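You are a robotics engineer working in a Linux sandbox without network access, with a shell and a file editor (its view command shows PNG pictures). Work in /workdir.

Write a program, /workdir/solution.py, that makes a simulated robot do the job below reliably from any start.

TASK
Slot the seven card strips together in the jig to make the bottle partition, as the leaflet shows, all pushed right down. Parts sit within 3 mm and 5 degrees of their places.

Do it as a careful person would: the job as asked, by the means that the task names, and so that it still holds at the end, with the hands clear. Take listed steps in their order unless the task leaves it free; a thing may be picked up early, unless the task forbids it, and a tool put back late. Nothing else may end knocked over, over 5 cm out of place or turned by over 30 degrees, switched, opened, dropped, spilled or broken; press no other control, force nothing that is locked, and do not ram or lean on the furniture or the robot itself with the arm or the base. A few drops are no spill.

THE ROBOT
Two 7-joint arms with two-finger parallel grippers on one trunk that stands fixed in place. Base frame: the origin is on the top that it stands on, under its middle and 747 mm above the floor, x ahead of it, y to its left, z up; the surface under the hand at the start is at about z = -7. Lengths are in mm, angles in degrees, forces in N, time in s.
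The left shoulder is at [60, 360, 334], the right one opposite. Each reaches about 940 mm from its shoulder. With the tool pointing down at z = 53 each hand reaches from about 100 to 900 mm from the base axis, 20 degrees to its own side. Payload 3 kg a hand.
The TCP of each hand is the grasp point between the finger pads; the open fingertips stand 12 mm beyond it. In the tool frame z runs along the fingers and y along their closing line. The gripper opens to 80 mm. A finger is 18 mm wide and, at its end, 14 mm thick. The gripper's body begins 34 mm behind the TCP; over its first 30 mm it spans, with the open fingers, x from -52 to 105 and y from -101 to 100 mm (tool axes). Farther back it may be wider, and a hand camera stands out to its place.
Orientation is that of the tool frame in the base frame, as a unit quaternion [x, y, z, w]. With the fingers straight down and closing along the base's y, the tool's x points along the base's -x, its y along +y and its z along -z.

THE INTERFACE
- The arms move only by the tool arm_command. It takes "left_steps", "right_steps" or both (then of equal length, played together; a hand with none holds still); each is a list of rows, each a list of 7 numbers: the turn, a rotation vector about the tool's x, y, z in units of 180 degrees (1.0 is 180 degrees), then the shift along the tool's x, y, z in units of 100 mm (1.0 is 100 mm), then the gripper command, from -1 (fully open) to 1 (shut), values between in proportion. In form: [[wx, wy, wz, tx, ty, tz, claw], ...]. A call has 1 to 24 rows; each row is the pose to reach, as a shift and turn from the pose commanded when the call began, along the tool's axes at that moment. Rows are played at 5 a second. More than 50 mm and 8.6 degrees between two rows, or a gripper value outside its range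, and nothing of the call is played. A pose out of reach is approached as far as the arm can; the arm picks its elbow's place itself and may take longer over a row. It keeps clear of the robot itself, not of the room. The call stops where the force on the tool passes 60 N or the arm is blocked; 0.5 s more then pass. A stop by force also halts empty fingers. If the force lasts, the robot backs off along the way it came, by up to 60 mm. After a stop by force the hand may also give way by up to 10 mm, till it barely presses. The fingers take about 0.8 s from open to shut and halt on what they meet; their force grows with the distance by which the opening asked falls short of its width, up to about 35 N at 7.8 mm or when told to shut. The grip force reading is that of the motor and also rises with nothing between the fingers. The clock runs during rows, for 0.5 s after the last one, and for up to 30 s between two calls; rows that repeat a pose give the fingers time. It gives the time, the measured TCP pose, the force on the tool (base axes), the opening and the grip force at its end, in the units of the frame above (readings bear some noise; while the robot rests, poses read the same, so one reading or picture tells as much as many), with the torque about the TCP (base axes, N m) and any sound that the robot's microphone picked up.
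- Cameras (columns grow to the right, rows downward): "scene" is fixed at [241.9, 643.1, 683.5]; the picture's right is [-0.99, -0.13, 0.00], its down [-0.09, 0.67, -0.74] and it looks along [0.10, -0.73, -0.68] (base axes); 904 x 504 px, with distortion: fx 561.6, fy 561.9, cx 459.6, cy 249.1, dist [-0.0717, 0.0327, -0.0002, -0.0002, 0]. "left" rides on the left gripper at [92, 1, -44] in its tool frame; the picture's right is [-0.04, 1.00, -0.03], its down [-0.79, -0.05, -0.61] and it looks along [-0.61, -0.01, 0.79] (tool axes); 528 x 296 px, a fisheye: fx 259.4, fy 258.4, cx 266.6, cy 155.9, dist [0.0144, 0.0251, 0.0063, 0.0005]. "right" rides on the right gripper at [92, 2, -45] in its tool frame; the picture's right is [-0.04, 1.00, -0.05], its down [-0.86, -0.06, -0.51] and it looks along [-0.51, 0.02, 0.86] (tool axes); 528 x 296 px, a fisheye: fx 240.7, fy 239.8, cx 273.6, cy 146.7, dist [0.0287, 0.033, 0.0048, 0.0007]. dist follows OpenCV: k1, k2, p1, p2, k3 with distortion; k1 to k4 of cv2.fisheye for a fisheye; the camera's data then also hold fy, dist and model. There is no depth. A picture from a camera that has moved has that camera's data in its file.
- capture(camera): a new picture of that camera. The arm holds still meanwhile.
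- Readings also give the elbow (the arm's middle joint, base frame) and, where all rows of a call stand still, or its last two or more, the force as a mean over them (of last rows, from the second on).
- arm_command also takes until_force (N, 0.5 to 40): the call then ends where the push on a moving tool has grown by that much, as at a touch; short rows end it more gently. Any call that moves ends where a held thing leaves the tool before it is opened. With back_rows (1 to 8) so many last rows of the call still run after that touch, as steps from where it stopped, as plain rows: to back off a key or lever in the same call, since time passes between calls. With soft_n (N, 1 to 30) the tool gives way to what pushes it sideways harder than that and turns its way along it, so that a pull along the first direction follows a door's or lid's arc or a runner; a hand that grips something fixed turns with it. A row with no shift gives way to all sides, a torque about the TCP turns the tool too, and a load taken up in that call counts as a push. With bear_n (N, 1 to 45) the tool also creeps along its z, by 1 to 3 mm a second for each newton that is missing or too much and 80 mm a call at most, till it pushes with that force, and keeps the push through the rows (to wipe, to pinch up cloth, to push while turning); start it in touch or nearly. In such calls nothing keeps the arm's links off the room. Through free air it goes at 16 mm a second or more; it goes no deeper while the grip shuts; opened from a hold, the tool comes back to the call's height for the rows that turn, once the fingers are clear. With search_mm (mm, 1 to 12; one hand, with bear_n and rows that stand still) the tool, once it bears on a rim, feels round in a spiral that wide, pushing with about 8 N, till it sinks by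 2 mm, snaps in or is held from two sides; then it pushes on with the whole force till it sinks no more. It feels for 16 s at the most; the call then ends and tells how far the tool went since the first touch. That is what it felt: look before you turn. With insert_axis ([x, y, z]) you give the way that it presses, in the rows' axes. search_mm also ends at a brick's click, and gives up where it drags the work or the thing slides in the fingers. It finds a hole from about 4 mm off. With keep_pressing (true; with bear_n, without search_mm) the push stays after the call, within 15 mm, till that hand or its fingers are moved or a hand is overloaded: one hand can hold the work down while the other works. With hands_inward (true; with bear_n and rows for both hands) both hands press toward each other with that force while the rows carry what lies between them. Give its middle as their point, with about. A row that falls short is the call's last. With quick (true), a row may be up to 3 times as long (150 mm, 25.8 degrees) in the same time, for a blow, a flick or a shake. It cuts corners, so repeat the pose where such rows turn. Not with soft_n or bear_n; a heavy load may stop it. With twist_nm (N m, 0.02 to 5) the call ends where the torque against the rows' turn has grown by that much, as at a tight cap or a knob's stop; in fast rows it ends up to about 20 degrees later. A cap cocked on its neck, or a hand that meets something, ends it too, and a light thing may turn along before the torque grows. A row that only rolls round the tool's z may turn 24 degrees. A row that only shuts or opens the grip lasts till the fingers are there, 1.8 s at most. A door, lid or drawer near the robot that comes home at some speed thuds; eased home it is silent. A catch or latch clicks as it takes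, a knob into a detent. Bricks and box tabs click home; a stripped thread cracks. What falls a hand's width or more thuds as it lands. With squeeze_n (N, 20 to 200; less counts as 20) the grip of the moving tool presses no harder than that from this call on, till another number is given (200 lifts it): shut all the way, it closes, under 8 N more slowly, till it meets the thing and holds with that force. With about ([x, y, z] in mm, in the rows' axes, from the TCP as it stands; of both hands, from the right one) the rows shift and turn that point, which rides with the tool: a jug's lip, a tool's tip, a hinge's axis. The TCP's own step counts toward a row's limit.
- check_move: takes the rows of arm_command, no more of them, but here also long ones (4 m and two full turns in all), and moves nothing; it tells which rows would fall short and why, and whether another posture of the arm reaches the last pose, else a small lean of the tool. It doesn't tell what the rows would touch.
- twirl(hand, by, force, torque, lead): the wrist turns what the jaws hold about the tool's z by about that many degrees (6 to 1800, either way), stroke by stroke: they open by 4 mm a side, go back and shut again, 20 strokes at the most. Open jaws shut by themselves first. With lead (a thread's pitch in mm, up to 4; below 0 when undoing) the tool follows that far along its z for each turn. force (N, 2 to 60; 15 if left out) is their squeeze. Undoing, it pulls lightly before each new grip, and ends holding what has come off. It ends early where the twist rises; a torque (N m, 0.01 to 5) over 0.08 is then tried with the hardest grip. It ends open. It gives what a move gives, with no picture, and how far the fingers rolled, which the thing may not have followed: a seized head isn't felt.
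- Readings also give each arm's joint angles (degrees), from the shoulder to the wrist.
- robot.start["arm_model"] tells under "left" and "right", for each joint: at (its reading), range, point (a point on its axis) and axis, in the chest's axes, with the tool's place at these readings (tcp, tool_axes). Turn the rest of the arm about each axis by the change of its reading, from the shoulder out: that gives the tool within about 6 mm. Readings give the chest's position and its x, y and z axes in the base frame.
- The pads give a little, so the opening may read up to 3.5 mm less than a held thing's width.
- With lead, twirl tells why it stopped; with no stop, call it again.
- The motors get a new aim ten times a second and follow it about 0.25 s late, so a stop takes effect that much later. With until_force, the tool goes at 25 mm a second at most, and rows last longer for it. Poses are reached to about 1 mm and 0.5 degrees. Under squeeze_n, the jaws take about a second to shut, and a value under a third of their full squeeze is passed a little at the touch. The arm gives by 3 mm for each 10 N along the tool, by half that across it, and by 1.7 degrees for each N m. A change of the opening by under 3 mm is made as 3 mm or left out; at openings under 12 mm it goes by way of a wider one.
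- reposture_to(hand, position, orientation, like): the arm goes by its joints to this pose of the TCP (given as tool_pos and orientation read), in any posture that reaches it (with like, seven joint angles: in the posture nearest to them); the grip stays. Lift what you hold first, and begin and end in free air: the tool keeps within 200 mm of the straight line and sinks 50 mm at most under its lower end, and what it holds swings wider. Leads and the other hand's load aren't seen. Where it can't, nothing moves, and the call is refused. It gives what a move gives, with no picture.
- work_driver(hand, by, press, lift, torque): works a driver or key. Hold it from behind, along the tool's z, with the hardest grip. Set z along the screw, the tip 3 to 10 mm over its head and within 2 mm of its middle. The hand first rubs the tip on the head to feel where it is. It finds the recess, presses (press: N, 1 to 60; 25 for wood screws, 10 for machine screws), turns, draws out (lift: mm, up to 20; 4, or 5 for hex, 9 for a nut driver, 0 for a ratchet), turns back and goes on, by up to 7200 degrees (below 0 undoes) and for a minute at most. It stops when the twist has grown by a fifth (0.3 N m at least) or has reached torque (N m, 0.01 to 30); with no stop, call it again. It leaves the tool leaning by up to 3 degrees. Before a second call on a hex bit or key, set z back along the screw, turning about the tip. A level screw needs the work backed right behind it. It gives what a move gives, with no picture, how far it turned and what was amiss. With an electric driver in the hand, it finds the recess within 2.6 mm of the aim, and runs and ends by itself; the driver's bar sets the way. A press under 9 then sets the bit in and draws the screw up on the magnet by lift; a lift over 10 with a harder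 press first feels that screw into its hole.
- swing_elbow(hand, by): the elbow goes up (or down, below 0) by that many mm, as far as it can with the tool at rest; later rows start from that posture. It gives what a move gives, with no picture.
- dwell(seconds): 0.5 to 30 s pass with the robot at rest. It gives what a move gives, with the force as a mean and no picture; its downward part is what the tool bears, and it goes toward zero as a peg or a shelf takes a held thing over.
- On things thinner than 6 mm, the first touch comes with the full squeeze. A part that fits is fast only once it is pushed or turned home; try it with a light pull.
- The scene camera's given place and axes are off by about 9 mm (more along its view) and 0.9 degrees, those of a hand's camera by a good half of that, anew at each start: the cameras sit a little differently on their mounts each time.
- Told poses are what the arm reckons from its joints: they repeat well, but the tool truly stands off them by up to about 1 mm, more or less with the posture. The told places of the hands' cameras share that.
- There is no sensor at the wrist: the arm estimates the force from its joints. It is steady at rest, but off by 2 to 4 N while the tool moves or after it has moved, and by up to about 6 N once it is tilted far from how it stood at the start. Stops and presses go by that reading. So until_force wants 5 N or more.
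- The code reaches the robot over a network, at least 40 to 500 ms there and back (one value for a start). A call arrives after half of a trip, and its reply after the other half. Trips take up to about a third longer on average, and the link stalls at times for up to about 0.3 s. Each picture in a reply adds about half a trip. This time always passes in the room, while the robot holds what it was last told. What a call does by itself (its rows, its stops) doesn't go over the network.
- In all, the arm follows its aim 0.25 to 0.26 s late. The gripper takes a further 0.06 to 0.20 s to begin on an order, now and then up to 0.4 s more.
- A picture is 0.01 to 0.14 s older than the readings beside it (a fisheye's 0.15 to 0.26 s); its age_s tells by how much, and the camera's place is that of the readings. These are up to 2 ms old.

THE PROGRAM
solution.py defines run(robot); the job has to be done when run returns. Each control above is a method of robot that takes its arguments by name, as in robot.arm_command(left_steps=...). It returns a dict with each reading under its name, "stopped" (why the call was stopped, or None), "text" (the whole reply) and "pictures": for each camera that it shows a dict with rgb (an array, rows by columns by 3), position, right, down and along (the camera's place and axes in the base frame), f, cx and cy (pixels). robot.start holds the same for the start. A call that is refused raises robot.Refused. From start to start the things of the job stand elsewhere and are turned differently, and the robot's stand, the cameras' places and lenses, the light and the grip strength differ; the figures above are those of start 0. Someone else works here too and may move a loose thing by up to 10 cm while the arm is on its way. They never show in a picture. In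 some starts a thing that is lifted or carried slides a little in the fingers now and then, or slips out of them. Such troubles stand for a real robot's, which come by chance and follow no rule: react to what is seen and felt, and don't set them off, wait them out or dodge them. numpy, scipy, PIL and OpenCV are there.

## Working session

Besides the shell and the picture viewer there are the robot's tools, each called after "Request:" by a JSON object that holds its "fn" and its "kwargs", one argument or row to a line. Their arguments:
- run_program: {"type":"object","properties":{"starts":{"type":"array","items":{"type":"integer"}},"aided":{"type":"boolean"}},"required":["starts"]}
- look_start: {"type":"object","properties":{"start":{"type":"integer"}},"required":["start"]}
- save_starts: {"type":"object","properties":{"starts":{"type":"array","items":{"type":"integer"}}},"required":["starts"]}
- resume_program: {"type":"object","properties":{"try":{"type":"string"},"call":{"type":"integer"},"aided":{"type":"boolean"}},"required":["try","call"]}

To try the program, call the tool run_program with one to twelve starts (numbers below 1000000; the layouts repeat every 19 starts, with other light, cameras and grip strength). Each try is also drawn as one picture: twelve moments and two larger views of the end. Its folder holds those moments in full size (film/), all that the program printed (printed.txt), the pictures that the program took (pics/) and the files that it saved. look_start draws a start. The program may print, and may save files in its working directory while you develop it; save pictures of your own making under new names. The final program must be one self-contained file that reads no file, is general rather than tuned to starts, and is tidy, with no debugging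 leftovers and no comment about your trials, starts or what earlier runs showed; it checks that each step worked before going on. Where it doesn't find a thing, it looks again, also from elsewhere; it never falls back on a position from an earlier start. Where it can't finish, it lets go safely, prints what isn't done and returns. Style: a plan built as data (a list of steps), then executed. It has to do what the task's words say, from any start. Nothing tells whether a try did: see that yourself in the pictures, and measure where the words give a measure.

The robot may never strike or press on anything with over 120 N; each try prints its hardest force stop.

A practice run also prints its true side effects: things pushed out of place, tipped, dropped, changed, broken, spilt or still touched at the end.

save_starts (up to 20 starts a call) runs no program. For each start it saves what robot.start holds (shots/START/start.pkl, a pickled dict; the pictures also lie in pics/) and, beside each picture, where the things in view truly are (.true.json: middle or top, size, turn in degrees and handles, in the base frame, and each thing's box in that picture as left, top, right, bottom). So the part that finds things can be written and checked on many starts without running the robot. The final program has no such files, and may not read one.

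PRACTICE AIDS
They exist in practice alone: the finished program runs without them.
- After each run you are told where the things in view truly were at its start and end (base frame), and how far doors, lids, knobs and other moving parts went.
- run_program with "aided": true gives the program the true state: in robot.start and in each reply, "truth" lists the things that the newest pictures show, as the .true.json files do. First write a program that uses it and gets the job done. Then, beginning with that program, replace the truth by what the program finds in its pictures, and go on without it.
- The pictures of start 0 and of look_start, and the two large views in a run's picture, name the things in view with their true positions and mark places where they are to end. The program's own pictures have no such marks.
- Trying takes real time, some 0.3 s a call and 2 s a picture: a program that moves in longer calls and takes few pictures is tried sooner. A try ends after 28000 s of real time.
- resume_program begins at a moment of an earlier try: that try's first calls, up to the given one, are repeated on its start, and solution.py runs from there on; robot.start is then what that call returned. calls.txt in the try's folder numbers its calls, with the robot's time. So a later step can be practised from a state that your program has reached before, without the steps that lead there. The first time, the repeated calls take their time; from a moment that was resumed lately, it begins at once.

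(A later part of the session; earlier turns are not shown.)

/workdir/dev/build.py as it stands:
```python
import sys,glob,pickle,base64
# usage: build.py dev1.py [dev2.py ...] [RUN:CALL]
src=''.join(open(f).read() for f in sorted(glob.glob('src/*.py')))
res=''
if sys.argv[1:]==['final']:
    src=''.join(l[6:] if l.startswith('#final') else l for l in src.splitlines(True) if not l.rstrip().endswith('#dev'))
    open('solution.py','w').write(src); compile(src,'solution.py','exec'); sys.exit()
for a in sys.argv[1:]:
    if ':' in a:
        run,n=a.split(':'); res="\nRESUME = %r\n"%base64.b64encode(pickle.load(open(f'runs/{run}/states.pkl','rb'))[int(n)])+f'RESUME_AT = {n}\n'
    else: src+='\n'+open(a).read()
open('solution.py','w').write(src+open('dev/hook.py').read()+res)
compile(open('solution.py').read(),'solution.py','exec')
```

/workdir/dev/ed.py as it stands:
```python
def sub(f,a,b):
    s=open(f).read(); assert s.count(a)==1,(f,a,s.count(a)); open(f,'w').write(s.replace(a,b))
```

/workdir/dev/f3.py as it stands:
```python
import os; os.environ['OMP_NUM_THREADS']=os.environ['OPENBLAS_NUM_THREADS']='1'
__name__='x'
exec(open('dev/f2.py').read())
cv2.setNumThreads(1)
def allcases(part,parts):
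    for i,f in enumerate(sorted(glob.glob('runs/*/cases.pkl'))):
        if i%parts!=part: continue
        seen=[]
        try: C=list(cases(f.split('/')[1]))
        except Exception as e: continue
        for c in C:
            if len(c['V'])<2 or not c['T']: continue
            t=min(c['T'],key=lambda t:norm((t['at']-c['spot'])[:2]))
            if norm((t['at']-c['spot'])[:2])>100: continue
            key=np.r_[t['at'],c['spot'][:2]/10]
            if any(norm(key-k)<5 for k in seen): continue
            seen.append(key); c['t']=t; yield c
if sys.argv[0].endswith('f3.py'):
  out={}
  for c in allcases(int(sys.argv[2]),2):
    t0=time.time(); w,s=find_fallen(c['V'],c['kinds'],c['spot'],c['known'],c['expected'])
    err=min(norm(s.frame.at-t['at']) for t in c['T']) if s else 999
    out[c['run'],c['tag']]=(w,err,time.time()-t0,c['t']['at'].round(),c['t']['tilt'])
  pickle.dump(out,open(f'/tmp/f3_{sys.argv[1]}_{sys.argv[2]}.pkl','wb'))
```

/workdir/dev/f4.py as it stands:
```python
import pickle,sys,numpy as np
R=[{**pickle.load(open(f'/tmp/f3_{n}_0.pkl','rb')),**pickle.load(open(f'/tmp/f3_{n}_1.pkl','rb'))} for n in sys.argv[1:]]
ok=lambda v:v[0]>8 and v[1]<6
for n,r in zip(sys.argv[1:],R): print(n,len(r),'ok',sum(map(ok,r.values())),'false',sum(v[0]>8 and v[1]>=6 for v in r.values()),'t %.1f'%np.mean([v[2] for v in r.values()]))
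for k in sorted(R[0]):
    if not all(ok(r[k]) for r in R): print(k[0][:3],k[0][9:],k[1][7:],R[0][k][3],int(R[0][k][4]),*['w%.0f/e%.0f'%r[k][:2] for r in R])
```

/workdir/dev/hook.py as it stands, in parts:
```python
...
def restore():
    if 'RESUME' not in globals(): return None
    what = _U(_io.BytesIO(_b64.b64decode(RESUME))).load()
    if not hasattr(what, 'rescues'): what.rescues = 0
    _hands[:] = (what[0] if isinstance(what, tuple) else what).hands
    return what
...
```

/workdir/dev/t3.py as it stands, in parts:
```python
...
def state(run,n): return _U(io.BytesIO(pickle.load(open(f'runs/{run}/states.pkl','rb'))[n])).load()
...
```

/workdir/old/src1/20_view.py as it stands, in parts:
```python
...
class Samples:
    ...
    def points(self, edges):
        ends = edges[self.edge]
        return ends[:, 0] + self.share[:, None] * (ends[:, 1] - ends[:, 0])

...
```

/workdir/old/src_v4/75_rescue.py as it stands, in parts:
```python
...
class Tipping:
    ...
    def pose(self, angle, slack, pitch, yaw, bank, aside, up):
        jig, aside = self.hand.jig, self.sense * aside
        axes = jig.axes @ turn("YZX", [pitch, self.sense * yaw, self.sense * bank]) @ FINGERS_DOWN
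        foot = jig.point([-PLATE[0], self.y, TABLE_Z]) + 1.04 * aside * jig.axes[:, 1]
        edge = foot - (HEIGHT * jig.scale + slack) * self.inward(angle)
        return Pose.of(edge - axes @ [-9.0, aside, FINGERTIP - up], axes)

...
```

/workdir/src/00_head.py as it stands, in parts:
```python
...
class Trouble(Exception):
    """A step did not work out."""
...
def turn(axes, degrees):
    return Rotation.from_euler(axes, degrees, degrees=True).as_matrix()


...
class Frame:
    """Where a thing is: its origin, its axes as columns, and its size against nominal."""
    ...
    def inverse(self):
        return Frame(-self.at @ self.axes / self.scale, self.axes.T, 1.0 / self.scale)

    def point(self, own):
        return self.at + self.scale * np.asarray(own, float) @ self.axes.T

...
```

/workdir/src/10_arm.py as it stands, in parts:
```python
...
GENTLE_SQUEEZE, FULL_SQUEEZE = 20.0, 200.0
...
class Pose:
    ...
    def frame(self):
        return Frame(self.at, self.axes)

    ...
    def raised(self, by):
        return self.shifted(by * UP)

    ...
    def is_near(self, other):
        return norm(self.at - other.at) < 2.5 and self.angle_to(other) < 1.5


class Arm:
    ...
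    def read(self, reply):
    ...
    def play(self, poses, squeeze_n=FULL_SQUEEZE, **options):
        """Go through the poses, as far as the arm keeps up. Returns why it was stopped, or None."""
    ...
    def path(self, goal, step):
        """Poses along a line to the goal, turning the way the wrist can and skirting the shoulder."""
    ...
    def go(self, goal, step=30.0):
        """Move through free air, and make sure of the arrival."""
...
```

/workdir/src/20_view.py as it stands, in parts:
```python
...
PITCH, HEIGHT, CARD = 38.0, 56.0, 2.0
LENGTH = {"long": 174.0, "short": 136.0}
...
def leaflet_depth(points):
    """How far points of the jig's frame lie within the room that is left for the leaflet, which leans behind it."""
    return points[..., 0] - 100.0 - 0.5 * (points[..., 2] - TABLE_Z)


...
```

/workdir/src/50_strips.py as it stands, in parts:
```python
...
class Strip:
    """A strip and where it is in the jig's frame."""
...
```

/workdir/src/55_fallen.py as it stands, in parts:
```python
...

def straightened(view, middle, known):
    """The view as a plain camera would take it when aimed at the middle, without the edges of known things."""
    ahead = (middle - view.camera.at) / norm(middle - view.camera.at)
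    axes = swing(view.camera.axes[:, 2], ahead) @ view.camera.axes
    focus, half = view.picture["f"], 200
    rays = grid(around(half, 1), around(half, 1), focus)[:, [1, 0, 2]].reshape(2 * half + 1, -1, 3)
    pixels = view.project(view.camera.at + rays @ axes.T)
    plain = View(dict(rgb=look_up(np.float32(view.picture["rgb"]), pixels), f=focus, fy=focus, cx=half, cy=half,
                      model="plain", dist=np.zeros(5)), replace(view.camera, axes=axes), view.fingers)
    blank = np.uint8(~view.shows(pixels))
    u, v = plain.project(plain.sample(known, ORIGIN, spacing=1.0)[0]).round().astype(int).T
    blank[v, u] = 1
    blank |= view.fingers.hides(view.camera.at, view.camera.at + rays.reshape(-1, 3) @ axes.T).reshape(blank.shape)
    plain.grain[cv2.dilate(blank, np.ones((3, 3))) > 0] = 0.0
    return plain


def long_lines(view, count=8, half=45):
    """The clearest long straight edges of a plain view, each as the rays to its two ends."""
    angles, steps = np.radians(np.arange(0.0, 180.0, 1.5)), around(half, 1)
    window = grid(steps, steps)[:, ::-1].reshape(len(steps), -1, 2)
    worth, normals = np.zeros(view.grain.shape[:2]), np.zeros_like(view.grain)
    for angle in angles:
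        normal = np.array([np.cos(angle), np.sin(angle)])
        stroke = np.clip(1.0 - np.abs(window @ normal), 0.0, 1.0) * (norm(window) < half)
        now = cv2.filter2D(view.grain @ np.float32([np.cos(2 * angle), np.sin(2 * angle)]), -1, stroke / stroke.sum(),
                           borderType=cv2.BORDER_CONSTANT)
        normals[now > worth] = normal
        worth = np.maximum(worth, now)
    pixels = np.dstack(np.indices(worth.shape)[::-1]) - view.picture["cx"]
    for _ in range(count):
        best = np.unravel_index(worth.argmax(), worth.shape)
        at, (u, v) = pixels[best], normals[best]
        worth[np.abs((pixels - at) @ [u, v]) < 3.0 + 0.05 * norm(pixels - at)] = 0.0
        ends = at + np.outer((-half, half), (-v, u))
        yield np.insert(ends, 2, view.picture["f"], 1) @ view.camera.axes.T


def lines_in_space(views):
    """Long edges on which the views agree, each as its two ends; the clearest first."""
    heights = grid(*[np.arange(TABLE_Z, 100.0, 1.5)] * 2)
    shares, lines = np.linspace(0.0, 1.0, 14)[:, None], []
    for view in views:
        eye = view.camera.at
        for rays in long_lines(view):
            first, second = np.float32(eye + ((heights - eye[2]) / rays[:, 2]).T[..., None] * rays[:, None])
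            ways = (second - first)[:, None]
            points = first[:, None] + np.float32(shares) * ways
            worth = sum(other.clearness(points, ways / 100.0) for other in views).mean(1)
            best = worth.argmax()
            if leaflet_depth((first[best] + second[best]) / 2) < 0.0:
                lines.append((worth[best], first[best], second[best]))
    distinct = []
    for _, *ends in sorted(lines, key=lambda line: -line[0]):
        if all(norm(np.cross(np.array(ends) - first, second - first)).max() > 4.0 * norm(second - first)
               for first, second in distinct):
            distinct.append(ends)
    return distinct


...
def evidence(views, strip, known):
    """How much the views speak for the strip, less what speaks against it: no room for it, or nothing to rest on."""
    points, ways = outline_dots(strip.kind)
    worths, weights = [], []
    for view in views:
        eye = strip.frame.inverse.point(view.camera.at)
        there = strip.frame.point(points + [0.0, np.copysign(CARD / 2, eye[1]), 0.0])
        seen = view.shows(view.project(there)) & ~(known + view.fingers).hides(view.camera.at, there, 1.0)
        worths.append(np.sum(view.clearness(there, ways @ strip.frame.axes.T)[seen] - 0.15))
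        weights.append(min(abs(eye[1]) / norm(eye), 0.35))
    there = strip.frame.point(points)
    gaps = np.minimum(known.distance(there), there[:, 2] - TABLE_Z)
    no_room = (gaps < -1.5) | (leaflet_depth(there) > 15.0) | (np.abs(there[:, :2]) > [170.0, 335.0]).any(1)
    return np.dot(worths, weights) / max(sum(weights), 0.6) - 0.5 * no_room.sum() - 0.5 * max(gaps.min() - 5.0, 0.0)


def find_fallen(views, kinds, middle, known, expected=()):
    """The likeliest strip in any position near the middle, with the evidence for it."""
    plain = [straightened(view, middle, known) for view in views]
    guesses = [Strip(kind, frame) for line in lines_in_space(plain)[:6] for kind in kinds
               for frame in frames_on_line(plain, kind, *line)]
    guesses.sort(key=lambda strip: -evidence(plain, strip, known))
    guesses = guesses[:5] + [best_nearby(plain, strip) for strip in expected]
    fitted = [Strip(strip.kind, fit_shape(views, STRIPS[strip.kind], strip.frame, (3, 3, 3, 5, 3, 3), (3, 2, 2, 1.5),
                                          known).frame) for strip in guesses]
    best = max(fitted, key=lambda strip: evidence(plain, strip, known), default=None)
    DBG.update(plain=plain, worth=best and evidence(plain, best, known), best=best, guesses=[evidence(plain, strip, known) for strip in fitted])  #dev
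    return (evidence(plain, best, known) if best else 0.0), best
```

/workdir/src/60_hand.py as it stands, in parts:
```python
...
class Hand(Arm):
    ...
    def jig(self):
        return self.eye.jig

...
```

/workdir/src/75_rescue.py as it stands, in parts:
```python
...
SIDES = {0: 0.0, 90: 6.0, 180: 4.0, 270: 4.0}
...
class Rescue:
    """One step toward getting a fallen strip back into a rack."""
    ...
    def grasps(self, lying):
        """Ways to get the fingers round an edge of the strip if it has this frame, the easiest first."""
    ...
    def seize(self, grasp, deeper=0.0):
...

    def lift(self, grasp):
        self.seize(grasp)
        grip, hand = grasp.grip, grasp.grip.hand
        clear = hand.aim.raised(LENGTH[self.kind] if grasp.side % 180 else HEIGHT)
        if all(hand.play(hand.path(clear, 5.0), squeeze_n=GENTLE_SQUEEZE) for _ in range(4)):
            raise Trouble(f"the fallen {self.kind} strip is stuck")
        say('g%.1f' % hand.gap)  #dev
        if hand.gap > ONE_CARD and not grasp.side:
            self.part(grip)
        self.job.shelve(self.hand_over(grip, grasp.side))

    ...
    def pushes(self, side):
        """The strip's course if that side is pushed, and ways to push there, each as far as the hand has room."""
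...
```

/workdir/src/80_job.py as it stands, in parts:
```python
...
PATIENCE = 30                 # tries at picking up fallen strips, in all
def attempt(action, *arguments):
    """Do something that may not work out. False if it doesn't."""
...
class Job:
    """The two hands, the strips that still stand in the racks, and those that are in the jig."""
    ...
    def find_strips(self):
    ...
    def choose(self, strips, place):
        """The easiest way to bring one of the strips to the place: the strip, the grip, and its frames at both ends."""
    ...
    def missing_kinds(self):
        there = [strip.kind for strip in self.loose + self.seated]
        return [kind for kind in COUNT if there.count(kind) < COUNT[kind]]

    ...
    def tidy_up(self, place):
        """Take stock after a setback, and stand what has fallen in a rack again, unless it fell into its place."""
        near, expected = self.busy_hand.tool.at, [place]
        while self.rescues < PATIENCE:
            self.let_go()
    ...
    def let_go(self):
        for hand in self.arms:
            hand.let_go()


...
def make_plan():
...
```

View /workdir/v/m1.png

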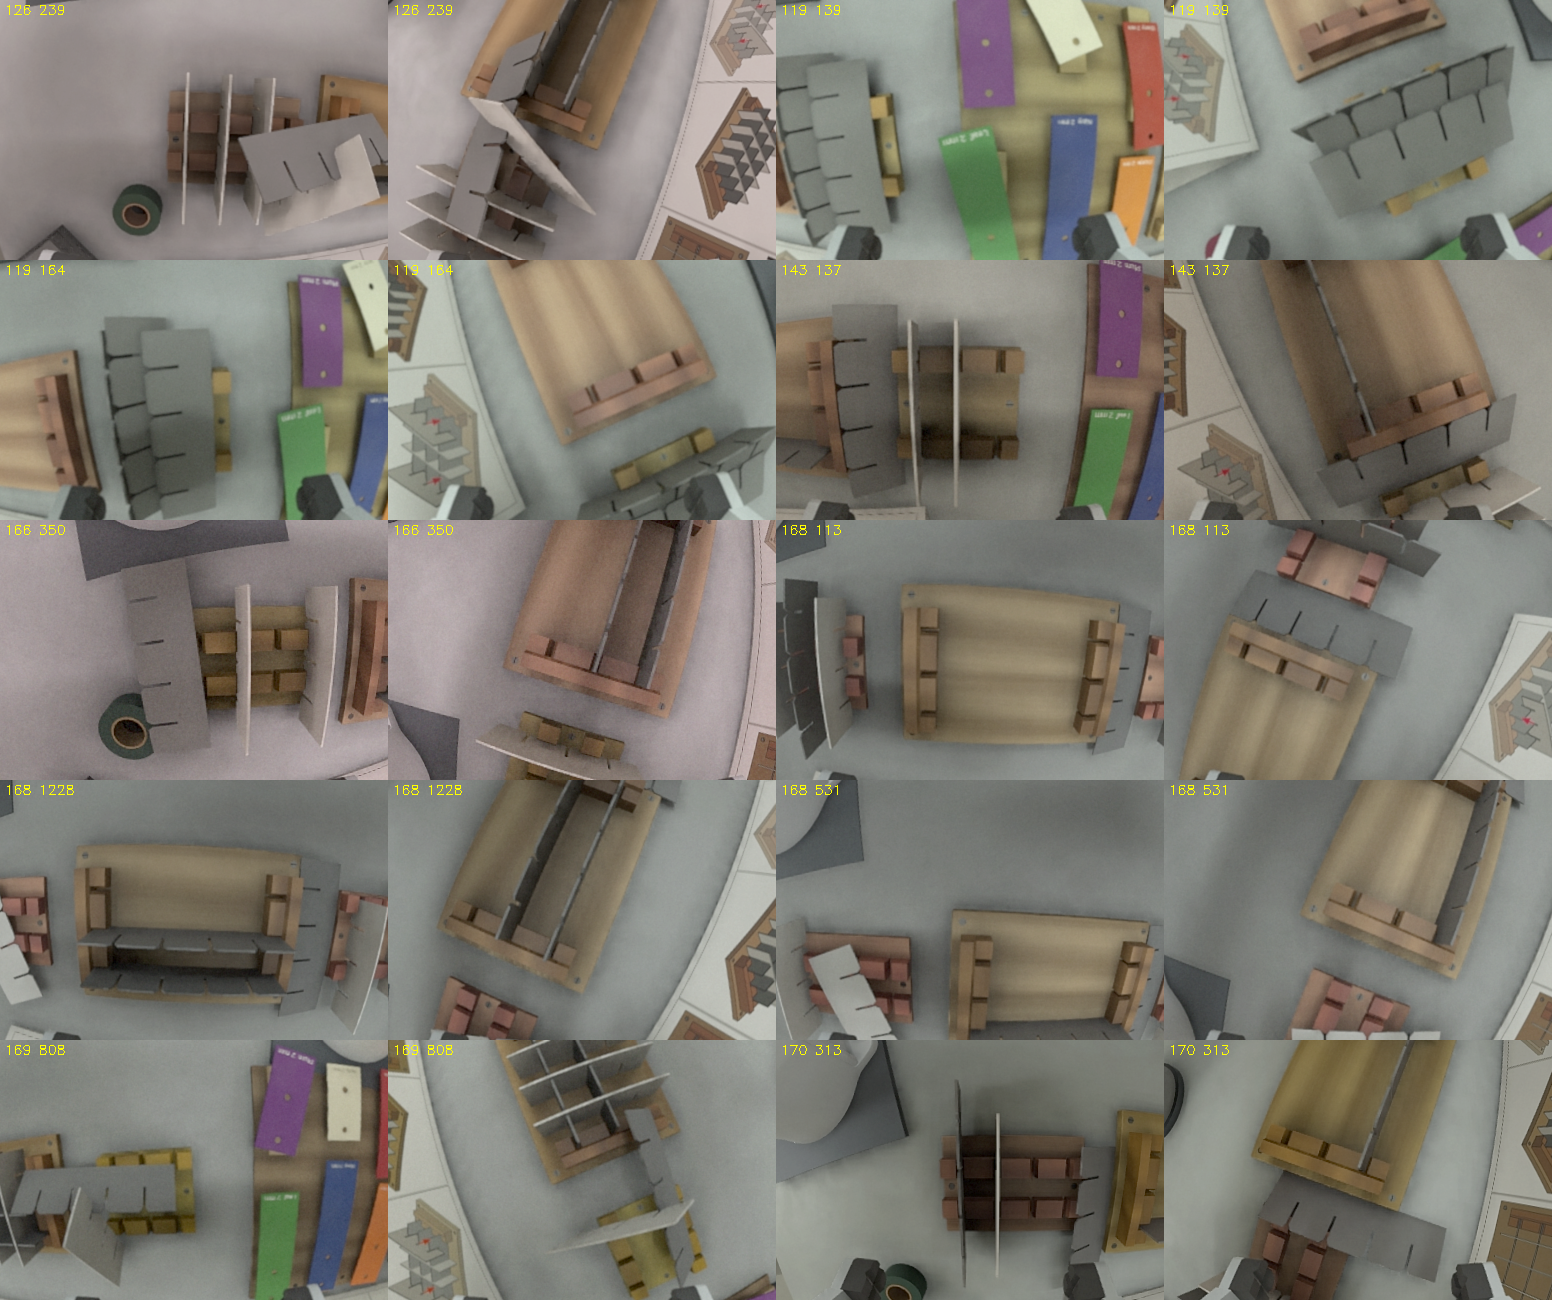

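```bash
cd /workdir && cat > dev/g10.py <<'EOF'
exec(open('dev/t3.py').read())
PL=[s.arguments[0] for s in make_plan() if s.action is Job.slot_in]
def F(x,y,z,yaw,lean,slope=0): return Frame(np.array([x,y,z],float),turn('ZYX',[yaw,slope,lean]))
def show(job,strip):
    job.rescues=1; t=time.time(); r=Rescue(job,strip,PL[len(job.seated)]); c=r.choose()
    if c and isinstance(c[1],Grasp): print(c[1].info,round(c[1].cost,1))
    elif c: s=c[1]; J=s.hand.jig; print('shove',s.hand.side,s.opening,round(s.cost,1),J.inverse.point(s.poses[0].at),J.inverse.point(s.poses[-1].at),round(s.poses[0].heading-J.yaw),round(time.time()-t))
    else: print(None,round(time.time()-t))
    return r
if sys.argv[0].endswith('g10.py'):
  job=state('094_start172',82); print(job.racks['left'].at,job.racks['right'].at,job.hands[0].jig.scale)
  for x in (-3.8,-30,-50,40): r=show(job,Strip('long',F(x,131.6,-3.9,3,77)))
EOF
python3 dev/g10.py; grep -h -o "<[^>]*w[0-9]*[^>]*>[^<]*" runs/07[89]*/printed.txt runs/08*/printed.txt runs/090*/printed.txt runs/075*/printed.txt | awk -F'[<, ]' '($3>112 && $3<150) || ($3<-112 && $3>-150)' | cut -c1-130 | head -50
```

```text
[  0.09 214.84  -0.04] [  -0.45 -221.86   -0.02] 0.9303128306807871
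None 20
('r', -73.0, 0.0, 12.0, 65, 8.0, 0) 12.9
('r', -73.0, 0.0, 12.0, 65, 8.0, 0) 13.3
None 4
<0,124,5 t53 y0 w23> 
<0,124,5 t53 y0 w28> liftr,73,15,12,-42,15,0 g12 g2.1 
<-1,-124,4 t57 y-179 w23?> 
<-1,-125,4 t57 y179 w25?> 'needs pushing'
<0,135,1 t116 y-179 w28?> liftr,0,0,12,52,12,180 g5 g0.9 hand 
<31,-137,46 t87 y0 w0?> !no long strip stands in a rack 
<29,-122,19 t168 y-178 w0?> 
<28,-137,47 t85 y0 w0?> !no long strip stands in a rack FAILED slot in the near long strip
<NONE -142,251,-9 t93 y-101 w6 TRUE 0,-158,23 t0> 
<8,123,20 t78 y-164 w33> liftr,0,0,34,-53,15,90 g18 g1.4 hand hand 
<22,128,6 t68 y-178 w-1 TRUE -4,-295,12 t90> !ound no way there; nothing moved FAILED slot in the near long strip
<-20,136,42 t139 y-89 w10?> 
<-20,136,42 t139 y-89 w10?> 
<-20,136,43 t139 y-89 w10 TRUE -20,155,40 t40> 
<-20,136,43 t139 y-89 w3?> 
<-20,136,42 t139 y-89 w10?> 
<-20,136,43 t139 y-89 w3?> 
<-22,145,42 t140 y-92 w10?> 
<-21,145,42 t139 y-93 w13 TRUE -21,164,39 t40> 
<-21,145,42 t139 y-92 w10?> 
<14,132,35 t77 y-178 w16> liftl,0,0,45,9,20,270 g3 g1.9 hand 
<28,-121,5 t49 y-179 w17> For now the fingers cannot get at a fallen long strip.
<28,-124,4 t56 y0 w29> 
<28,-124,4 t56 y0 w21> liftl,0,-30,28,62,8,90 g15 g0.0 hand !ngers do not hold the long strip 
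<42,-125,4 t56 y0 w12> 
<42,-124,4 t56 y0 w14> 
<42,-125,4 t56 y0 w14> liftl,38,0,0,-56,15,0 g4 g1.8 !a long strip slid in the fingers 
<-15,-143,58 t129 y-81 w10?> . . . 
<45,-142,7 t60 y-179 w9 TRUE 45,-134,2 t60> 
<45,-134,3 t60 y-179 w12> . . . liftl,38,0,0,60,8,0/7 g14 g0.0 Setback: the fingers do not hold the long strip.
<46,-135,3 t59 y179 w12> 
<46,-135,3 t59 y179 w13> 
<46,-135,3 t59 y179 w11> 
<46,-135,3 t59 y179 w16> 
<46,-135,3 t59 y179 w11> . . . liftl,38,0,0,60,10,0/6 g15 g0.7 OK
<8,-127,23 t78 y-1 w11?> 
<8,-128,19 t77 y0 w18?> liftr,0,15,22,-67,10,270 g20 g0.0 hand Setback: the fingers do not hold the short strip.
```

```bash
cd /workdir && cat > /tmp/e.py <<'EOF'
exec(open('dev/ed.py').read())
f='src/55_fallen.py'
sub(f,"def long_lines(view, count=8, half=45):","def long_lines(view, count=16, half=45):")
sub(f,"            if leaflet_depth((first[best] + second[best]) / 2) < 0.0:\n","            if not is_astray((first[best] + second[best]) / 2, 25.0):\n")
sub(f,"    no_room = (gaps < -1.5) | (leaflet_depth(there) > 15.0) | (np.abs(there[:, :2]) > [170.0, 335.0]).any(1)\n","    no_room = (gaps < -1.5) | is_astray(there)\n")
sub(f,"lines_in_space(plain)[:6]","lines_in_space(plain)[:12]")
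sub(f,"def straightened(view",'''def is_astray(points, margin=0.0):
    """Which points lie outside the work place, or within the margin of its bounds."""
    return (leaflet_depth(points) + margin > 15.0) | (np.abs(points[..., :2]) + margin > [170.0, 335.0]).any(-1)


def straightened(view''')
EOF
python3 /tmp/e.py; (python3 dev/f3.py b 0 & python3 dev/f3.py b 1; wait) 2>&1 | tail -5; python3 dev/f4.py a b
```

```text
Still running in the background as job /tmp/bash_jobs.1000/da05ca335a76 (pid 15113).
```

```bash
cat /tmp/bash_jobs.1000/da05ca335a76/stdout
```

```text
a 92 ok 75 false 5 t 9.0
b 92 ok 83 false 6 t 13.8
055 56 138 [-1.  0. 28.] 0 w7/e1 w7/e1
063 126 239 [ -10. -123.   56.] 50 w10/e19 w10/e19
063 126 251 [ -10. -123.   56.] 50 w13/e19 w13/e19
066 119 139 [  2. 212.  18.] 70 w3/e11 w20/e3
066 119 164 [-10. 183.  27.] 42 w7/e2 w13/e0
078 143 137 [  0. 124.   5.] 54 w2/e24 w21/e2
083 166 350 [  -5. -295.   13.] 90 w8/e174 w8/e174
083 168 113 [  9. 136.  -4.] 77 w0/e161 w31/e1
083 168 1228 [  28. -208.   11.] 90 w-0/e118 w3/e140
083 168 160 [  9. 135.  -5.] 77 w-1/e128 w30/e1
083 168 531 [   0. -273.   24.] 6 w1/e147 w23/e1
083 169 808 [-21. 165.  40.] 40 w12/e19 w12/e19
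083 169 883 [-21. 165.  40.] 40 w-4/e160 w17/e0
084 169 366 [-26. 177.  40.] 38 w14/e18 w14/e18
085 165 297 [ -14. -162.   63.] 50 w9/e1 w12/e20
090 170 313 [  46. -134.    3.] 60 w6/e121 w8/e5
094 172 126 [ -4. 131.  -4.] 77 w3/e117 w3/e88
094 172 158 [ -4. 131.  -4.] 77 w0/e170 w30/e1
```

```bash
cd /workdir && grep -n -A22 "def drag" old/src_v4/75_rescue.py old/src_v3/75_rescue.py | head -40 | cut -d- -f3- | cut -c1-150; grep -n -A32 "^class Tipping" old/src_v4/75_rescue.py | cut -c1-150; cat > /tmp/a.py <<'EOF'
exec(open('dev/g10.py').read())
job=state('094_start172',82); job.rescues=1
r=Rescue(job,Strip('long',F(-3.8,131.6,-3.9,3,77)),PL[2])
for side in SIDES:
    fr,sh=r.pushes(side); print(side,len(fr),[len(s.poses) for s in sh])
    for f in fr[::3]:
        g=next(r.grasps(f),None); print('   ',f.at.round(),Rotation.from_matrix(f.axes).as_euler('ZYX',degrees=True).round(),g and g.info)
EOF
python3 /tmp/a.py
```

```text
old/src_v4/75_rescue.py:263:    def drag(self):
        """Draw the strip off what it lies on, toward the free table."""
        say('drag')  #dev
        corners = self.frame.point(STRIPS[self.kind].edges[:, 0])
        shifts = [Frame.level([-by, 0.0, 0.0]) for by in np.arange(0.0, max(corners[:, 0].max() + 95.0, 30.0), 5.0)]
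        feet = ROBOT_FEET.placed(self.hands[0].jig.inverse)
        free = itertools.takewhile(lambda shift: feet.distance(shift.point(corners)).min() > 0.0, shifts)
        return self.draw(list(free), until_force=15.0)

    def draw(self, moves, **manner):
        """Bear on the strip with the fingertips and take it through as many of the moves as the hand can follow."""
        options = []
        for hand, gap, pose, penalty in self.presses():
            tool, poses = hand.jig.inverse @ pose.frame, []
            for number, move in enumerate(moves):
                there = hand.jig @ move @ tool
                pose = Pose.of(there.at, there.axes)
                if gap == 0.0 and abs(move.yaw) > 20.0:
                    break
                if number % 3 == 0 and not hand.fits(pose.raised(3.0), gap, self.obstacles):
                    poses = poses[:-2]
                    break
                poses.append(pose)

old/src_v3/75_rescue.py:263:    def drag(self):
        """Draw the strip off what it lies on, toward the free table."""
        say('drag')  #dev
        corners = self.frame.point(STRIPS[self.kind].edges[:, 0])
        shifts = [Frame.level([-by, 0.0, 0.0]) for by in np.arange(0.0, max(corners[:, 0].max() + 95.0, 30.0), 5.0)]
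        feet = ROBOT_FEET.placed(self.hands[0].jig.inverse)
        free = itertools.takewhile(lambda shift: feet.distance(shift.point(corners)).min() > 0.0, shifts)
        return self.draw(list(free), until_force=15.0)

    def draw(self, moves, **manner):
        """Bear on the strip with the fingertips and take it through as many of the moves as the hand can follow."""
        options = []
        for hand, gap, pose, penalty in self.presses():
            tool, poses = hand.jig.inverse @ pose.frame, []
            for number, move in enumerate(moves):
                there = hand.jig @ move @ tool
43:class Tipping:
44-    """A way to tip a strip up: by which hand, where along the jig's side, and which way round the hand swings."""
45-    hand: Hand
46-    y: float
47-    sense: float
48-
49-    def inward(self, angle):
50-        return self.hand.jig.axes @ turn("y", angle)[:, 0]
51-
52-    def pose(self, angle, slack, pitch, yaw, bank, aside, up):
53-        jig, aside = self.hand.jig, self.sense * aside
54-        axes = jig.axes @ turn("YZX", [pitch, self.sense * yaw, self.sense * bank]) @ FINGERS_DOWN
55-        foot = jig.point([-PLATE[0], self.y, TABLE_Z]) + 1.04 * aside * jig.axes[:, 1]
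56-        edge = foot - (HEIGHT * jig.scale + slack) * self.inward(angle)
57-        return Pose.of(edge - axes @ [-9.0, aside, FINGERTIP - up], axes)
58-
59-    @cached_property
60-    def keys(self):
61-        return [self.pose(*TIPPING_START)] + [self.pose(*keys[-1][1:]) for _, keys in TIPPING]
62-
63-    def fits(self, obstacles):
64-        return all(self.hand.fits(pose, TIPPING_GAP, obstacles) for pose in self.keys[::-1])
65-
66-    def cost(self):
67-        return sum(self.hand.strain(pose) + abs(self.hand.span(pose) - 470.0) / 300.0 for pose in self.keys)
68-
69-    def perform(self):
70-        hand, last = self.hand, TIPPING_START
71-        hand.opening = TIPPING_GAP
72-        rise = hand.touch(self.keys[0], 5.0).at[2] - self.pose(0.0, *last[1:]).at[2]
73-        hand.play([self.keys[0].raised(rise)] * 2)
74-        for push, keys in TIPPING:
75-            inward = hand.aim.axes.T @ self.inward((last[0] + keys[-1][1]) / 2)
0 1 [0, 0, 0, 0, 0, 0, 0, 0, 0, 0, 0, 0, 0, 0, 0, 0]
    [ -4. 132.  -4.] [ 3.  0. 77.] None
90 24 [0, 0, 0, 0, 0, 0, 0, 0, 0, 0, 0, 0, 0, 0, 0, 0]
    [ -4. 132.  -4.] [ 3.  0. 77.] None
    [-19. 131.  -4.] [ 3.  0. 76.] ('r', -85.0, 0.0, 12.0, 64, 10.0, 0)
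    [-34. 130.  -4.] [ 3.  0. 76.] ('r', -73.0, 0.0, 12.0, 64, 10.0, 0)
    [-49. 129.  -4.] [ 3.  0. 76.] ('l', 85.0, 0.0, 22.0, -54, 8.0, 0)
    [-64. 128.  -4.] [ 3.  0. 76.] ('r', -38.0, 0.0, 12.0, 64, 10.0, 0)
    [-79. 128.  -4.] [ 3.  0. 76.] ('r', -38.0, 0.0, 12.0, 64, 10.0, 0)
    [-94. 127.  -4.] [ 3.  0. 76.] ('r', 0.0, 0.0, 12.0, 64, 10.0, 0)
    [-109.  126.   -4.] [ 3.  0. 76.] ('r', 0.0, 0.0, 12.0, 64, 10.0, 0)
180 1 [0, 0, 0, 0, 0, 0, 0, 0, 0, 0, 0, 0, 0, 0, 0, 0]
    [ -4. 132.  -4.] [ 3.  0. 77.] None
270 10 [3, 3, 3, 3, 0, 0, 11, 11, 3, 3, 3, 3, 11, 11, 0, 0]
    [ -4. 132.  -4.] [ 3.  0. 77.] None
    [ 11. 132.  -4.] [ 3.  1. 78.] None
    [ 26. 133.  -4.] [ 3.  1. 78.] None
    [ 41. 134.  -5.] [ 3.  0. 77.] None
```

```bash
cd /workdir && head -2 runs/093_start172/calls.txt; tail -1 runs/093_start172/calls.txt; cat > dev/x20.py <<'EOF'

def run(robot):
    job = restore(); job.rescues = 1
    place = [s.arguments[0] for s in make_plan() if s.action is Job.slot_in][len(job.seated)]
    r = Rescue(job, vars(job).pop('found'), place)
    grasp = next(g for g in r.grasps(r.frame) if WANT is None or g.info == WANT)
    r.seize(grasp); hand = grasp.grip.hand
    for k in range(14):
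        hand.play(hand.path(hand.aim.raised(3.99), STEP), squeeze_n=GENTLE_SQUEEZE)
    hand.go(hand.aim.raised(30.0), 10.0)
WANT = ('l', 38.0, 0.0, 12.0, -70, 10.0, 180); STEP = 1.0
EOF
python3 dev/build.py dev/x20.py 093_start172:262
```

```text
1 1.3 s arm_command
2 4.1 s arm_command
453 948.2 s capture
```

Request:
{"fn": "resume_program", "kwargs": {
  "try": "093_start172",
  "call": 410,
  "aided": true
}}

```text
start 172: the program ran to its end; ended at 883 s after 32 calls; force stops 0; side effects: part long is still touched; picture: runs/095_start172/film.png
truly, at the start (base frame, mm): long strip middle [299.0, 264.0, 27.0], turned 3.0 degrees; long strip middle [305.0, 233.0, 27.0], turned 3.0 degrees; long strip middle [303.0, 201.0, 27.0], turned 3.0 degrees; short strip middle [321.0, -125.0, 27.0], turned 3.0 degrees; short strip middle [323.0, -156.0, 27.0], turned 3.0 degrees; short strip middle [324.0, -188.0, 27.0], turned 3.0 degrees; short strip middle [326.0, -219.0, 27.0], turned 3.0 degrees; spine cloth roll middle [573.0, 334.0, 7.0], turned -130.0 degrees; green swatch middle [373.0, 366.0, 13.0], turned -73.0 degrees; cut board pile middle [551.0, -345.0, 13.0], turned -29.0 degrees; leaflet middle [577.0, 38.0, 128.0], turned -80.0 degrees; blue swatch middle [351.0, 452.0, 13.0], turned -78.0 degrees; spine cloth roll middle [388.0, -280.0, 7.0], turned -91.0 degrees; leaflet middle [558.0, 627.0, 128.0], turned -87.0 degrees; orange swatch middle [364.0, 526.0, 13.0], turned -82.0 degrees
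truly, at the end (base frame, mm): long strip middle [320.0, 176.0, 76.0], turned -16.0 degrees; long strip middle [312.0, 33.0, 31.0], turned -87.0 degrees; long strip middle [347.0, 35.0, 31.0], turned -87.0 degrees; short strip middle [321.0, -125.0, 27.0], turned 3.0 degrees; short strip middle [323.0, -156.0, 27.0], turned 3.0 degrees; short strip middle [324.0, -188.0, 27.0], turned 3.0 degrees; short strip middle [326.0, -219.0, 27.0], turned 3.0 degrees; green swatch middle [373.0, 366.0, 13.0], turned -73.0 degrees; leaflet middle [577.0, 38.0, 128.0], turned -80.0 degrees; purple swatch middle [212.0, 369.0, 13.0], turned -87.0 degrees; spine cloth roll middle [573.0, 334.0, 7.0], turned -130.0 degrees; blue swatch middle [351.0, 452.0, 13.0], turned -78.0 degrees; cream swatch middle [196.0, 444.0, 13.0], turned -87.0 degrees; orange swatch middle [364.0, 526.0, 13.0], turned -82.0 degrees; red swatch middle [214.0, 521.0, 13.0], turned -87.0 degrees
liftl,38,0,12,-70,10,180/13 g23 
END l16,143,71/167 l0,0,26/0 l35,0,26/0 s0,-158,22/0 s0,-189,22/0 s-1,-221,22/0 s-1,-252,22/0
real 49 cpu 3
```

```bash
cd /workdir && cut -c1-150 runs/095_start172/trace.txt | sed 's/squee=20.0//'
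```

```text
263 t822 arm r [-67.3 26.1 349.6] h0.0 p14.2 b0.1 F[-0.2 -0.2 0.1] g79.5 NEWl[14.4 138.9 9.2] y-20 t98 NEWl[0.5 -0.5 26.2] y89 t0 NEWl[35.6 -0.5 26.2]
264 t825 arm r [49.0 131.2 343.9] h70.3 p29.7 b-0.1 F[-0.1 -1.0 -0.2] g79.5   
265 t830 arm r [-10.5 -624.8 343.7] h-3.0 p0.1 b0.3 F[0.6 -1.9 -0.9] g79.5   
266 t833 arm l [54.7 142.9 345.5] h-20.5 p3.0 b-12.0 F[-2.8 0.6 1.7] g41.9   
267 t836 arm l [54.6 141.9 105.1] h-20.5 p3.0 b-12.0 F[-1.7 0.9 1.6] g41.9   
268 t840 arm l [55.4 141.8 45.1] h-20.5 p3.0 b-12.0 F[-1.9 0.2 0.9] g41.9 until=8.0  
269 t844 arm l [50.8 137.4 15.5] h-20.5 p3.0 b-12.0 F[-1.0 0.8 1.7] g41.9 until=6.0  
270 t845 arm l [50.8 137.4 15.6] h-20.5 p3.0 b-12.0 F[-1.1 0.6 1.6] g38.9   
271 t846 arm l [50.8 137.4 15.5] h-20.5 p3.0 b-12.0 F[-1.1 0.5 1.5] g35.8   
272 t848 arm l [50.8 137.4 15.5] h-20.5 p3.0 b-12.0 F[-1.1 0.8 1.6] g33.0   
273 t849 arm l [51.3 137.7 16.6] h-20.5 p2.9 b-12.1 F[-1.0 2.0 4.3] g27.7 NEWl[12.7 138.0 9.2] y-20 t100   
274 t850 arm l [51.7 137.3 17.1] h-20.5 p2.9 b-12.3 F[-1.6 3.1 6.1] g25.3   
275 t852 arm l [51.9 137.4 18.1] h-20.2 p2.8 b-12.3 F[-0.5 2.8 7.9] g23.0 NEWl[12.7 137.0 9.2] y-20 t102   
276 t853 arm l [52.0 137.4 18.1] h-20.4 p2.8 b-12.3 F[-0.8 1.7 7.0] g22.9   
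277 t854 arm l [52.0 137.3 18.1] h-20.4 p2.8 b-12.3 F[-0.7 1.6 7.0] g22.9   
278 t855 arm l [52.0 137.2 18.1] h-20.4 p2.8 b-12.3 F[-0.6 1.4 6.8] g22.9   
279 t857 arm l [51.7 137.4 21.8] h-20.3 p2.7 b-12.1 F[-2.0 3.5 5.8] g19.0 NEWl[12.5 135.0 11.2] y-20 t107   
280 t859 arm l [51.9 137.3 25.4] h-20.3 p2.6 b-12.5 F[-3.2 3.3 4.6] g15.4 NEWl[12.5 134.0 12.2] y-19 t113   
281 t860 arm l [51.9 136.9 29.0] h-20.3 p2.6 b-12.5 F[-3.5 4.1 3.8] g13.0 NEWl[12.4 133.0 14.2] y-19 t117   
282 t862 arm l [51.8 137.1 33.7] h-20.3 p2.9 b-12.4 F[-1.1 1.0 5.9] g9.1 NEWl[11.3 131.0 15.2] y-18 t123   
283 t864 arm l [51.7 137.5 37.7] h-20.3 p2.9 b-12.4 F[-3.9 9.4 18.4] g7.4 NEWl[11.3 131.0 16.2] y-18 t126   
284 t866 arm l [53.8 138.5 44.7] h-20.1 p2.8 b-12.0 F[0.6 7.2 13.0] g4.6 NEWl[15.5 134.8 17.2] y-15 t145   
285 t868 arm l [51.3 136.9 44.6] h-20.0 p3.0 b-12.3 F[-2.2 -2.6 2.3] g2.9 in[-35.7 -11.9 -28.4] t164   
286 t869 arm l [51.1 136.4 47.8] h-20.0 p2.9 b-12.3 F[-1.5 -2.1 0.3] g2.6 in[-35.6 -11.3 -29.6] t163   
287 t871 arm l [51.6 136.7 51.7] h-20.0 p2.7 b-12.4 F[-0.5 -1.9 0.5] g2.6 in[-35.1 -11.5 -29.5] t163   
288 t873 arm l [51.4 136.7 55.7] h-20.1 p2.8 b-12.5 F[-1.2 -1.5 1.9] g2.1 in[-34.9 -11.5 -29.5] t162   
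289 t875 arm l [51.1 137.0 60.0] h-20.1 p2.8 b-12.5 F[-1.4 -1.5 1.5] g1.9 in[-35.7 -11.0 -29.8] t162   
290 t877 arm l [51.5 137.4 63.9] h-20.1 p2.8 b-12.5 F[-2.3 0.0 1.3] g1.9 in[-35.3 -10.3 -29.7] t162   
291 t879 arm l [51.5 137.1 68.1] h-20.4 p2.8 b-12.4 F[-2.4 1.6 0.4] g1.3 in[-35.3 -7.0 -29.9] t167   
292 t880 arm l [51.6 137.2 72.2] h-20.4 p2.9 b-12.4 F[-1.8 1.4 0.4] g1.3 in[-35.4 -7.1 -30.0] t167   
293 t882 arm l [51.8 137.0 101.9] h-20.4 p2.8 b-12.3 F[-2.3 1.6 -0.4] g0.6 in[-35.6 -7.1 -29.7] t167   
```

```bash
cd /workdir && cat > /tmp/e.py <<'EOF'
exec(open('dev/ed.py').read())
sub('src/75_rescue.py','''    def lift(self, grasp):
        self.seize(grasp)
        grip, hand = grasp.grip, grasp.grip.hand
        clear = hand.aim.raised(LENGTH[self.kind] if grasp.side % 180 else HEIGHT)
        if all(hand.play(hand.path(clear, 5.0), squeeze_n=GENTLE_SQUEEZE) for _ in range(4)):
            raise Trouble(f"the fallen {self.kind} strip is stuck")
''','''    def hoist(self, hand, by):
        """Rise so slowly that the jaws keep up with the strip as it turns between them."""
        clear = hand.aim.raised(by)
        for _ in range(6):
            hand.play(hand.path(clear, by / 110.0), squeeze_n=GENTLE_SQUEEZE)
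            if hand.pose.is_near(clear):
                return
        raise Trouble(f"the fallen {self.kind} strip is stuck")

    def lift(self, grasp):
        self.seize(grasp)
        grip, hand = grasp.grip, grasp.grip.hand
        self.hoist(hand, LENGTH[self.kind] if grasp.side % 180 else HEIGHT)
''')
EOF
python3 /tmp/e.py; python3 - <<'EOF'
import glob,re
for f in sorted(glob.glob('/workdir/runs/0[789]*/printed.txt')):
    s=open(f).read()
    for m in re.finditer(r'(<[^<>]*>)[ .]*(lift\S+) (g\d+) (g[01]\.\d)([^<\n]{0,50})',s):
        if float(m[4][1:])<1.0 or 'not hold' in m[5]: print(f.split('/')[-2],*m.groups())
EOF
```

```text
072_start50 <-43,58,19 t92 y-105 w31> liftr,15,0,28,-51,15,270 g16 g0.8  hand OK
075_start138 <8,-128,19 t77 y0 w18?> liftr,0,15,22,-67,10,270 g20 g0.0  hand Setback: the fingers do not hold the short s
078_start145 <-10,174,11 t89 y-11 w30> liftl,73,0,22,-68,10,0 g17 g0.8  
078_start146 <-29,19,14 t92 y-73 w33> liftr,38,15,28,-65,8,0 g14 g0.8  
078_start147 <-3,-184,27 t53 y0 w23?> liftr,73,15,22,-31,20,0 g6 g0.0  !ngers do not hold the long strip 
078_start150 <2,23,15 t93 y-70 w35?> liftl,-38,0,22,71,8,0 g16 g0.0  !ngers do not hold the long strip 
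078_start151 <5,-195,11 t89 y-2 w23> liftl,-15,0,28,62,12,90 g0 g0.0  hand !ngers do not hold the long strip 
083_start159 <0,31,15 t94 y-65 w34> liftl,-38,0,28,66,8,0 g12 g0.0  !ngers do not hold the long strip 
083_start159 <28,46,17 t93 y-66 w31> liftr,85,0,22,64,12,180 g11 g0.9  hand !ngers do not hold the long strip 
083_start159 <0,135,1 t116 y-179 w28?> liftr,0,0,12,52,12,180 g5 g0.9  hand 
083_start163 <23,159,11 t89 y-8 w25?> liftr,-15,-15,28,-62,10,270 g20 g0.9  hand 
083_start166 <25,15,13 t95 y-50 w32?> liftl,73,0,28,-68,8,0 g12 g0.4  
083_start170 <28,-124,4 t56 y0 w21> liftl,0,-30,28,62,8,90 g15 g0.0  hand !ngers do not hold the long strip 
090_start170 <45,-134,3 t60 y-179 w12> liftl,38,0,0,60,8,0/7 g14 g0.0  Setback: the fingers do not hold the long strip.
090_start170 <46,-135,3 t59 y179 w11> liftl,38,0,0,60,10,0/6 g15 g0.7  OK
```

```bash
cd /workdir && for r in 075_start138 078_start150 078_start151 083_start159 083_start170; do echo $r $(tail -1 runs/$r/calls.txt); grep -B1 "CHECKPOINT.*found" runs/$r/trace.txt | grep -v '^--' | paste - - | cut -c1-110 | head -7; grep -m3 "CHECKPOINT.*search" runs/$r/trace.txt | tr '\n' ' '; echo; done; cat > dev/x16.py <<'EOF'

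def run(robot):
    job = restore(); job.rescues = PATIENCE - ROUNDS
    for hand in job.arms: hand.missed = []
    Job.whim = lambda self: (self.rescues - PATIENCE + ROUNDS) * self.dice.random()
    place = [s.arguments[0] for s in make_plan() if s.action is Job.slot_in][len(job.seated)]
    if 'found' in vars(job):
        strip = vars(job).pop('found'); attempt(*Rescue(job, strip, place).choose())
        job.let_go(); job.find_strips(); job.again = strip.frame.at, [strip], 0
    job.tidy_up(place)
    if job.rescues == PATIENCE: job.find_strips()
    print('MISSING' if job.missing_kinds() else 'OK')
ROUNDS = 3
EOF
```

```text
075_start138 236 442.1 s capture
   # <8,-128,19 t77 y0 w18?>	   # CHECKPOINT 208 found
   # CHECKPOINT 160 search 
078_start150 160 262.9 s capture
   # <2,23,15 t93 y-70 w35?>	   # CHECKPOINT 123 found
   # <37,38,16 t92 y-72 w31?>	   # CHECKPOINT 159 found
   # CHECKPOINT 107 search    # CHECKPOINT 144 search 
078_start151 303 617.3 s capture
   # <5,-195,11 t89 y-2 w23>	   # CHECKPOINT 253 found
   # <89,-208,2 t91 y168 w18>	   # CHECKPOINT 302 found
   # CHECKPOINT 107 search    # CHECKPOINT 198 search    # CHECKPOINT 237 search 
083_start159 1608 3100.7 s capture
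   # <0,31,15 t94 y-65 w34>	   # CHECKPOINT 121 found
   # <28,46,17 t93 y-66 w31>	   # CHECKPOINT 160 found
   # <0,135,1 t116 y-179 w28?>	   # CHECKPOINT 413 found
   # <-31,308,10 t40 y0 w2?>	   # CHECKPOINT 988 found
   # <-15,311,15 t32 y0 w3?>	   # CHECKPOINT 1238 found
   # <18,239,-4 t86 y-92 w2?>	   # CHECKPOINT 1488 found
   # CHECKPOINT 106 search    # CHECKPOINT 147 search    # CHECKPOINT 210 search 
083_start170 740 1589.1 s capture
   # <28,-121,5 t49 y-179 w17>	   # CHECKPOINT 123 found
   # <28,-124,4 t56 y0 w21>	   # CHECKPOINT 214 found
   # <42,-125,4 t56 y0 w14>	   # CHECKPOINT 279 found
   # <-83,-43,0 t101 y-108 w34>	   # CHECKPOINT 442 found
   # <-83,-43,0 t101 y-108 w34>	   # CHECKPOINT 485 found
   # <-83,-43,0 t101 y-108 w35>	   # CHECKPOINT 527 found
   # <-83,-43,0 t101 y-108 w35>	   # CHECKPOINT 569 found
   # CHECKPOINT 108 search    # CHECKPOINT 186 search    # CHECKPOINT 239 search 
```

```bash
cd /workdir && python3 dev/build.py dev/x16.py 075_start138:208
```

```text
(no output)
```

Request:
{"fn": "resume_program", "kwargs": {
  "try": "075_start138",
  "call": 208,
  "aided": true
}}

```text
start 138: the program ran to its end; ended at 583 s after 84 calls; force stops 0; side effects: none; picture: runs/096_start138/film.png
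truly, at the start (base frame, mm): long strip middle [303.0, -166.0, 28.0], turned 13.0 degrees; long strip middle [305.0, -201.0, 28.0], turned 13.0 degrees; long strip middle [318.0, -232.0, 28.0], turned 13.0 degrees; short strip middle [392.0, -544.0, 28.0], turned 13.0 degrees; short strip middle [399.0, -577.0, 28.0], turned 13.0 degrees; short strip middle [407.0, -610.0, 28.0], turned 13.0 degrees; short strip middle [415.0, -642.0, 28.0], turned 13.0 degrees; leaflet middle [595.0, -411.0, 131.0], turned -79.0 degrees; spine cloth roll middle [506.0, -112.0, 5.0], turned -117.0 degrees; leaflet middle [494.0, 235.0, 131.0], turned -77.0 degrees; green swatch middle [351.0, -52.0, 11.0], turned -66.0 degrees; blue swatch middle [331.0, 29.0, 11.0], turned -77.0 degrees; spine cloth roll middle [488.0, -736.0, 5.0], turned -126.0 degrees; orange swatch middle [335.0, 108.0, 11.0], turned -77.0 degrees
truly, at the end (base frame, mm): long strip middle [393.0, -385.0, 32.0], turned -77.0 degrees; long strip middle [356.0, -394.0, 32.0], turned -77.0 degrees; long strip middle [320.0, -403.0, 32.0], turned -77.0 degrees; short strip middle [396.0, -545.0, 28.0], turned 13.0 degrees; short strip middle [399.0, -577.0, 28.0], turned 13.0 degrees; short strip middle [407.0, -610.0, 28.0], turned 13.0 degrees; short strip middle [422.0, -509.0, 21.0], turned 13.0 degrees; leaflet middle [595.0, -411.0, 131.0], turned -79.0 degrees; spine cloth roll middle [488.0, -736.0, 5.0], turned -126.0 degrees; spine cloth roll middle [506.0, -112.0, 5.0], turned -117.0 degrees; cut board pile middle [713.0, -741.0, 11.0], turned 5.0 degrees; green swatch middle [351.0, -52.0, 11.0], turned -66.0 degrees
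liftr,63,15,12,-65,8,0/15 g11 g0.0 Setback: the fingers do not hold the short strip.
<21,-128,19 t73 y0 w28> liftr,0,15,12,-72,8,270/17 g0 g0.0 hand Setback: the fingers do not hold the short strip.
<37,-128,17 t74 y0 w26> For now the fingers cannot get at a fallen short strip.
MISSING

END l38,0,28/0 l0,0,28/0 l-37,-1,28/0 s4,-157,24/6 s0,-188,24/0 s0,-222,24/0 s38,-128,17/75
real 150 cpu 35
```

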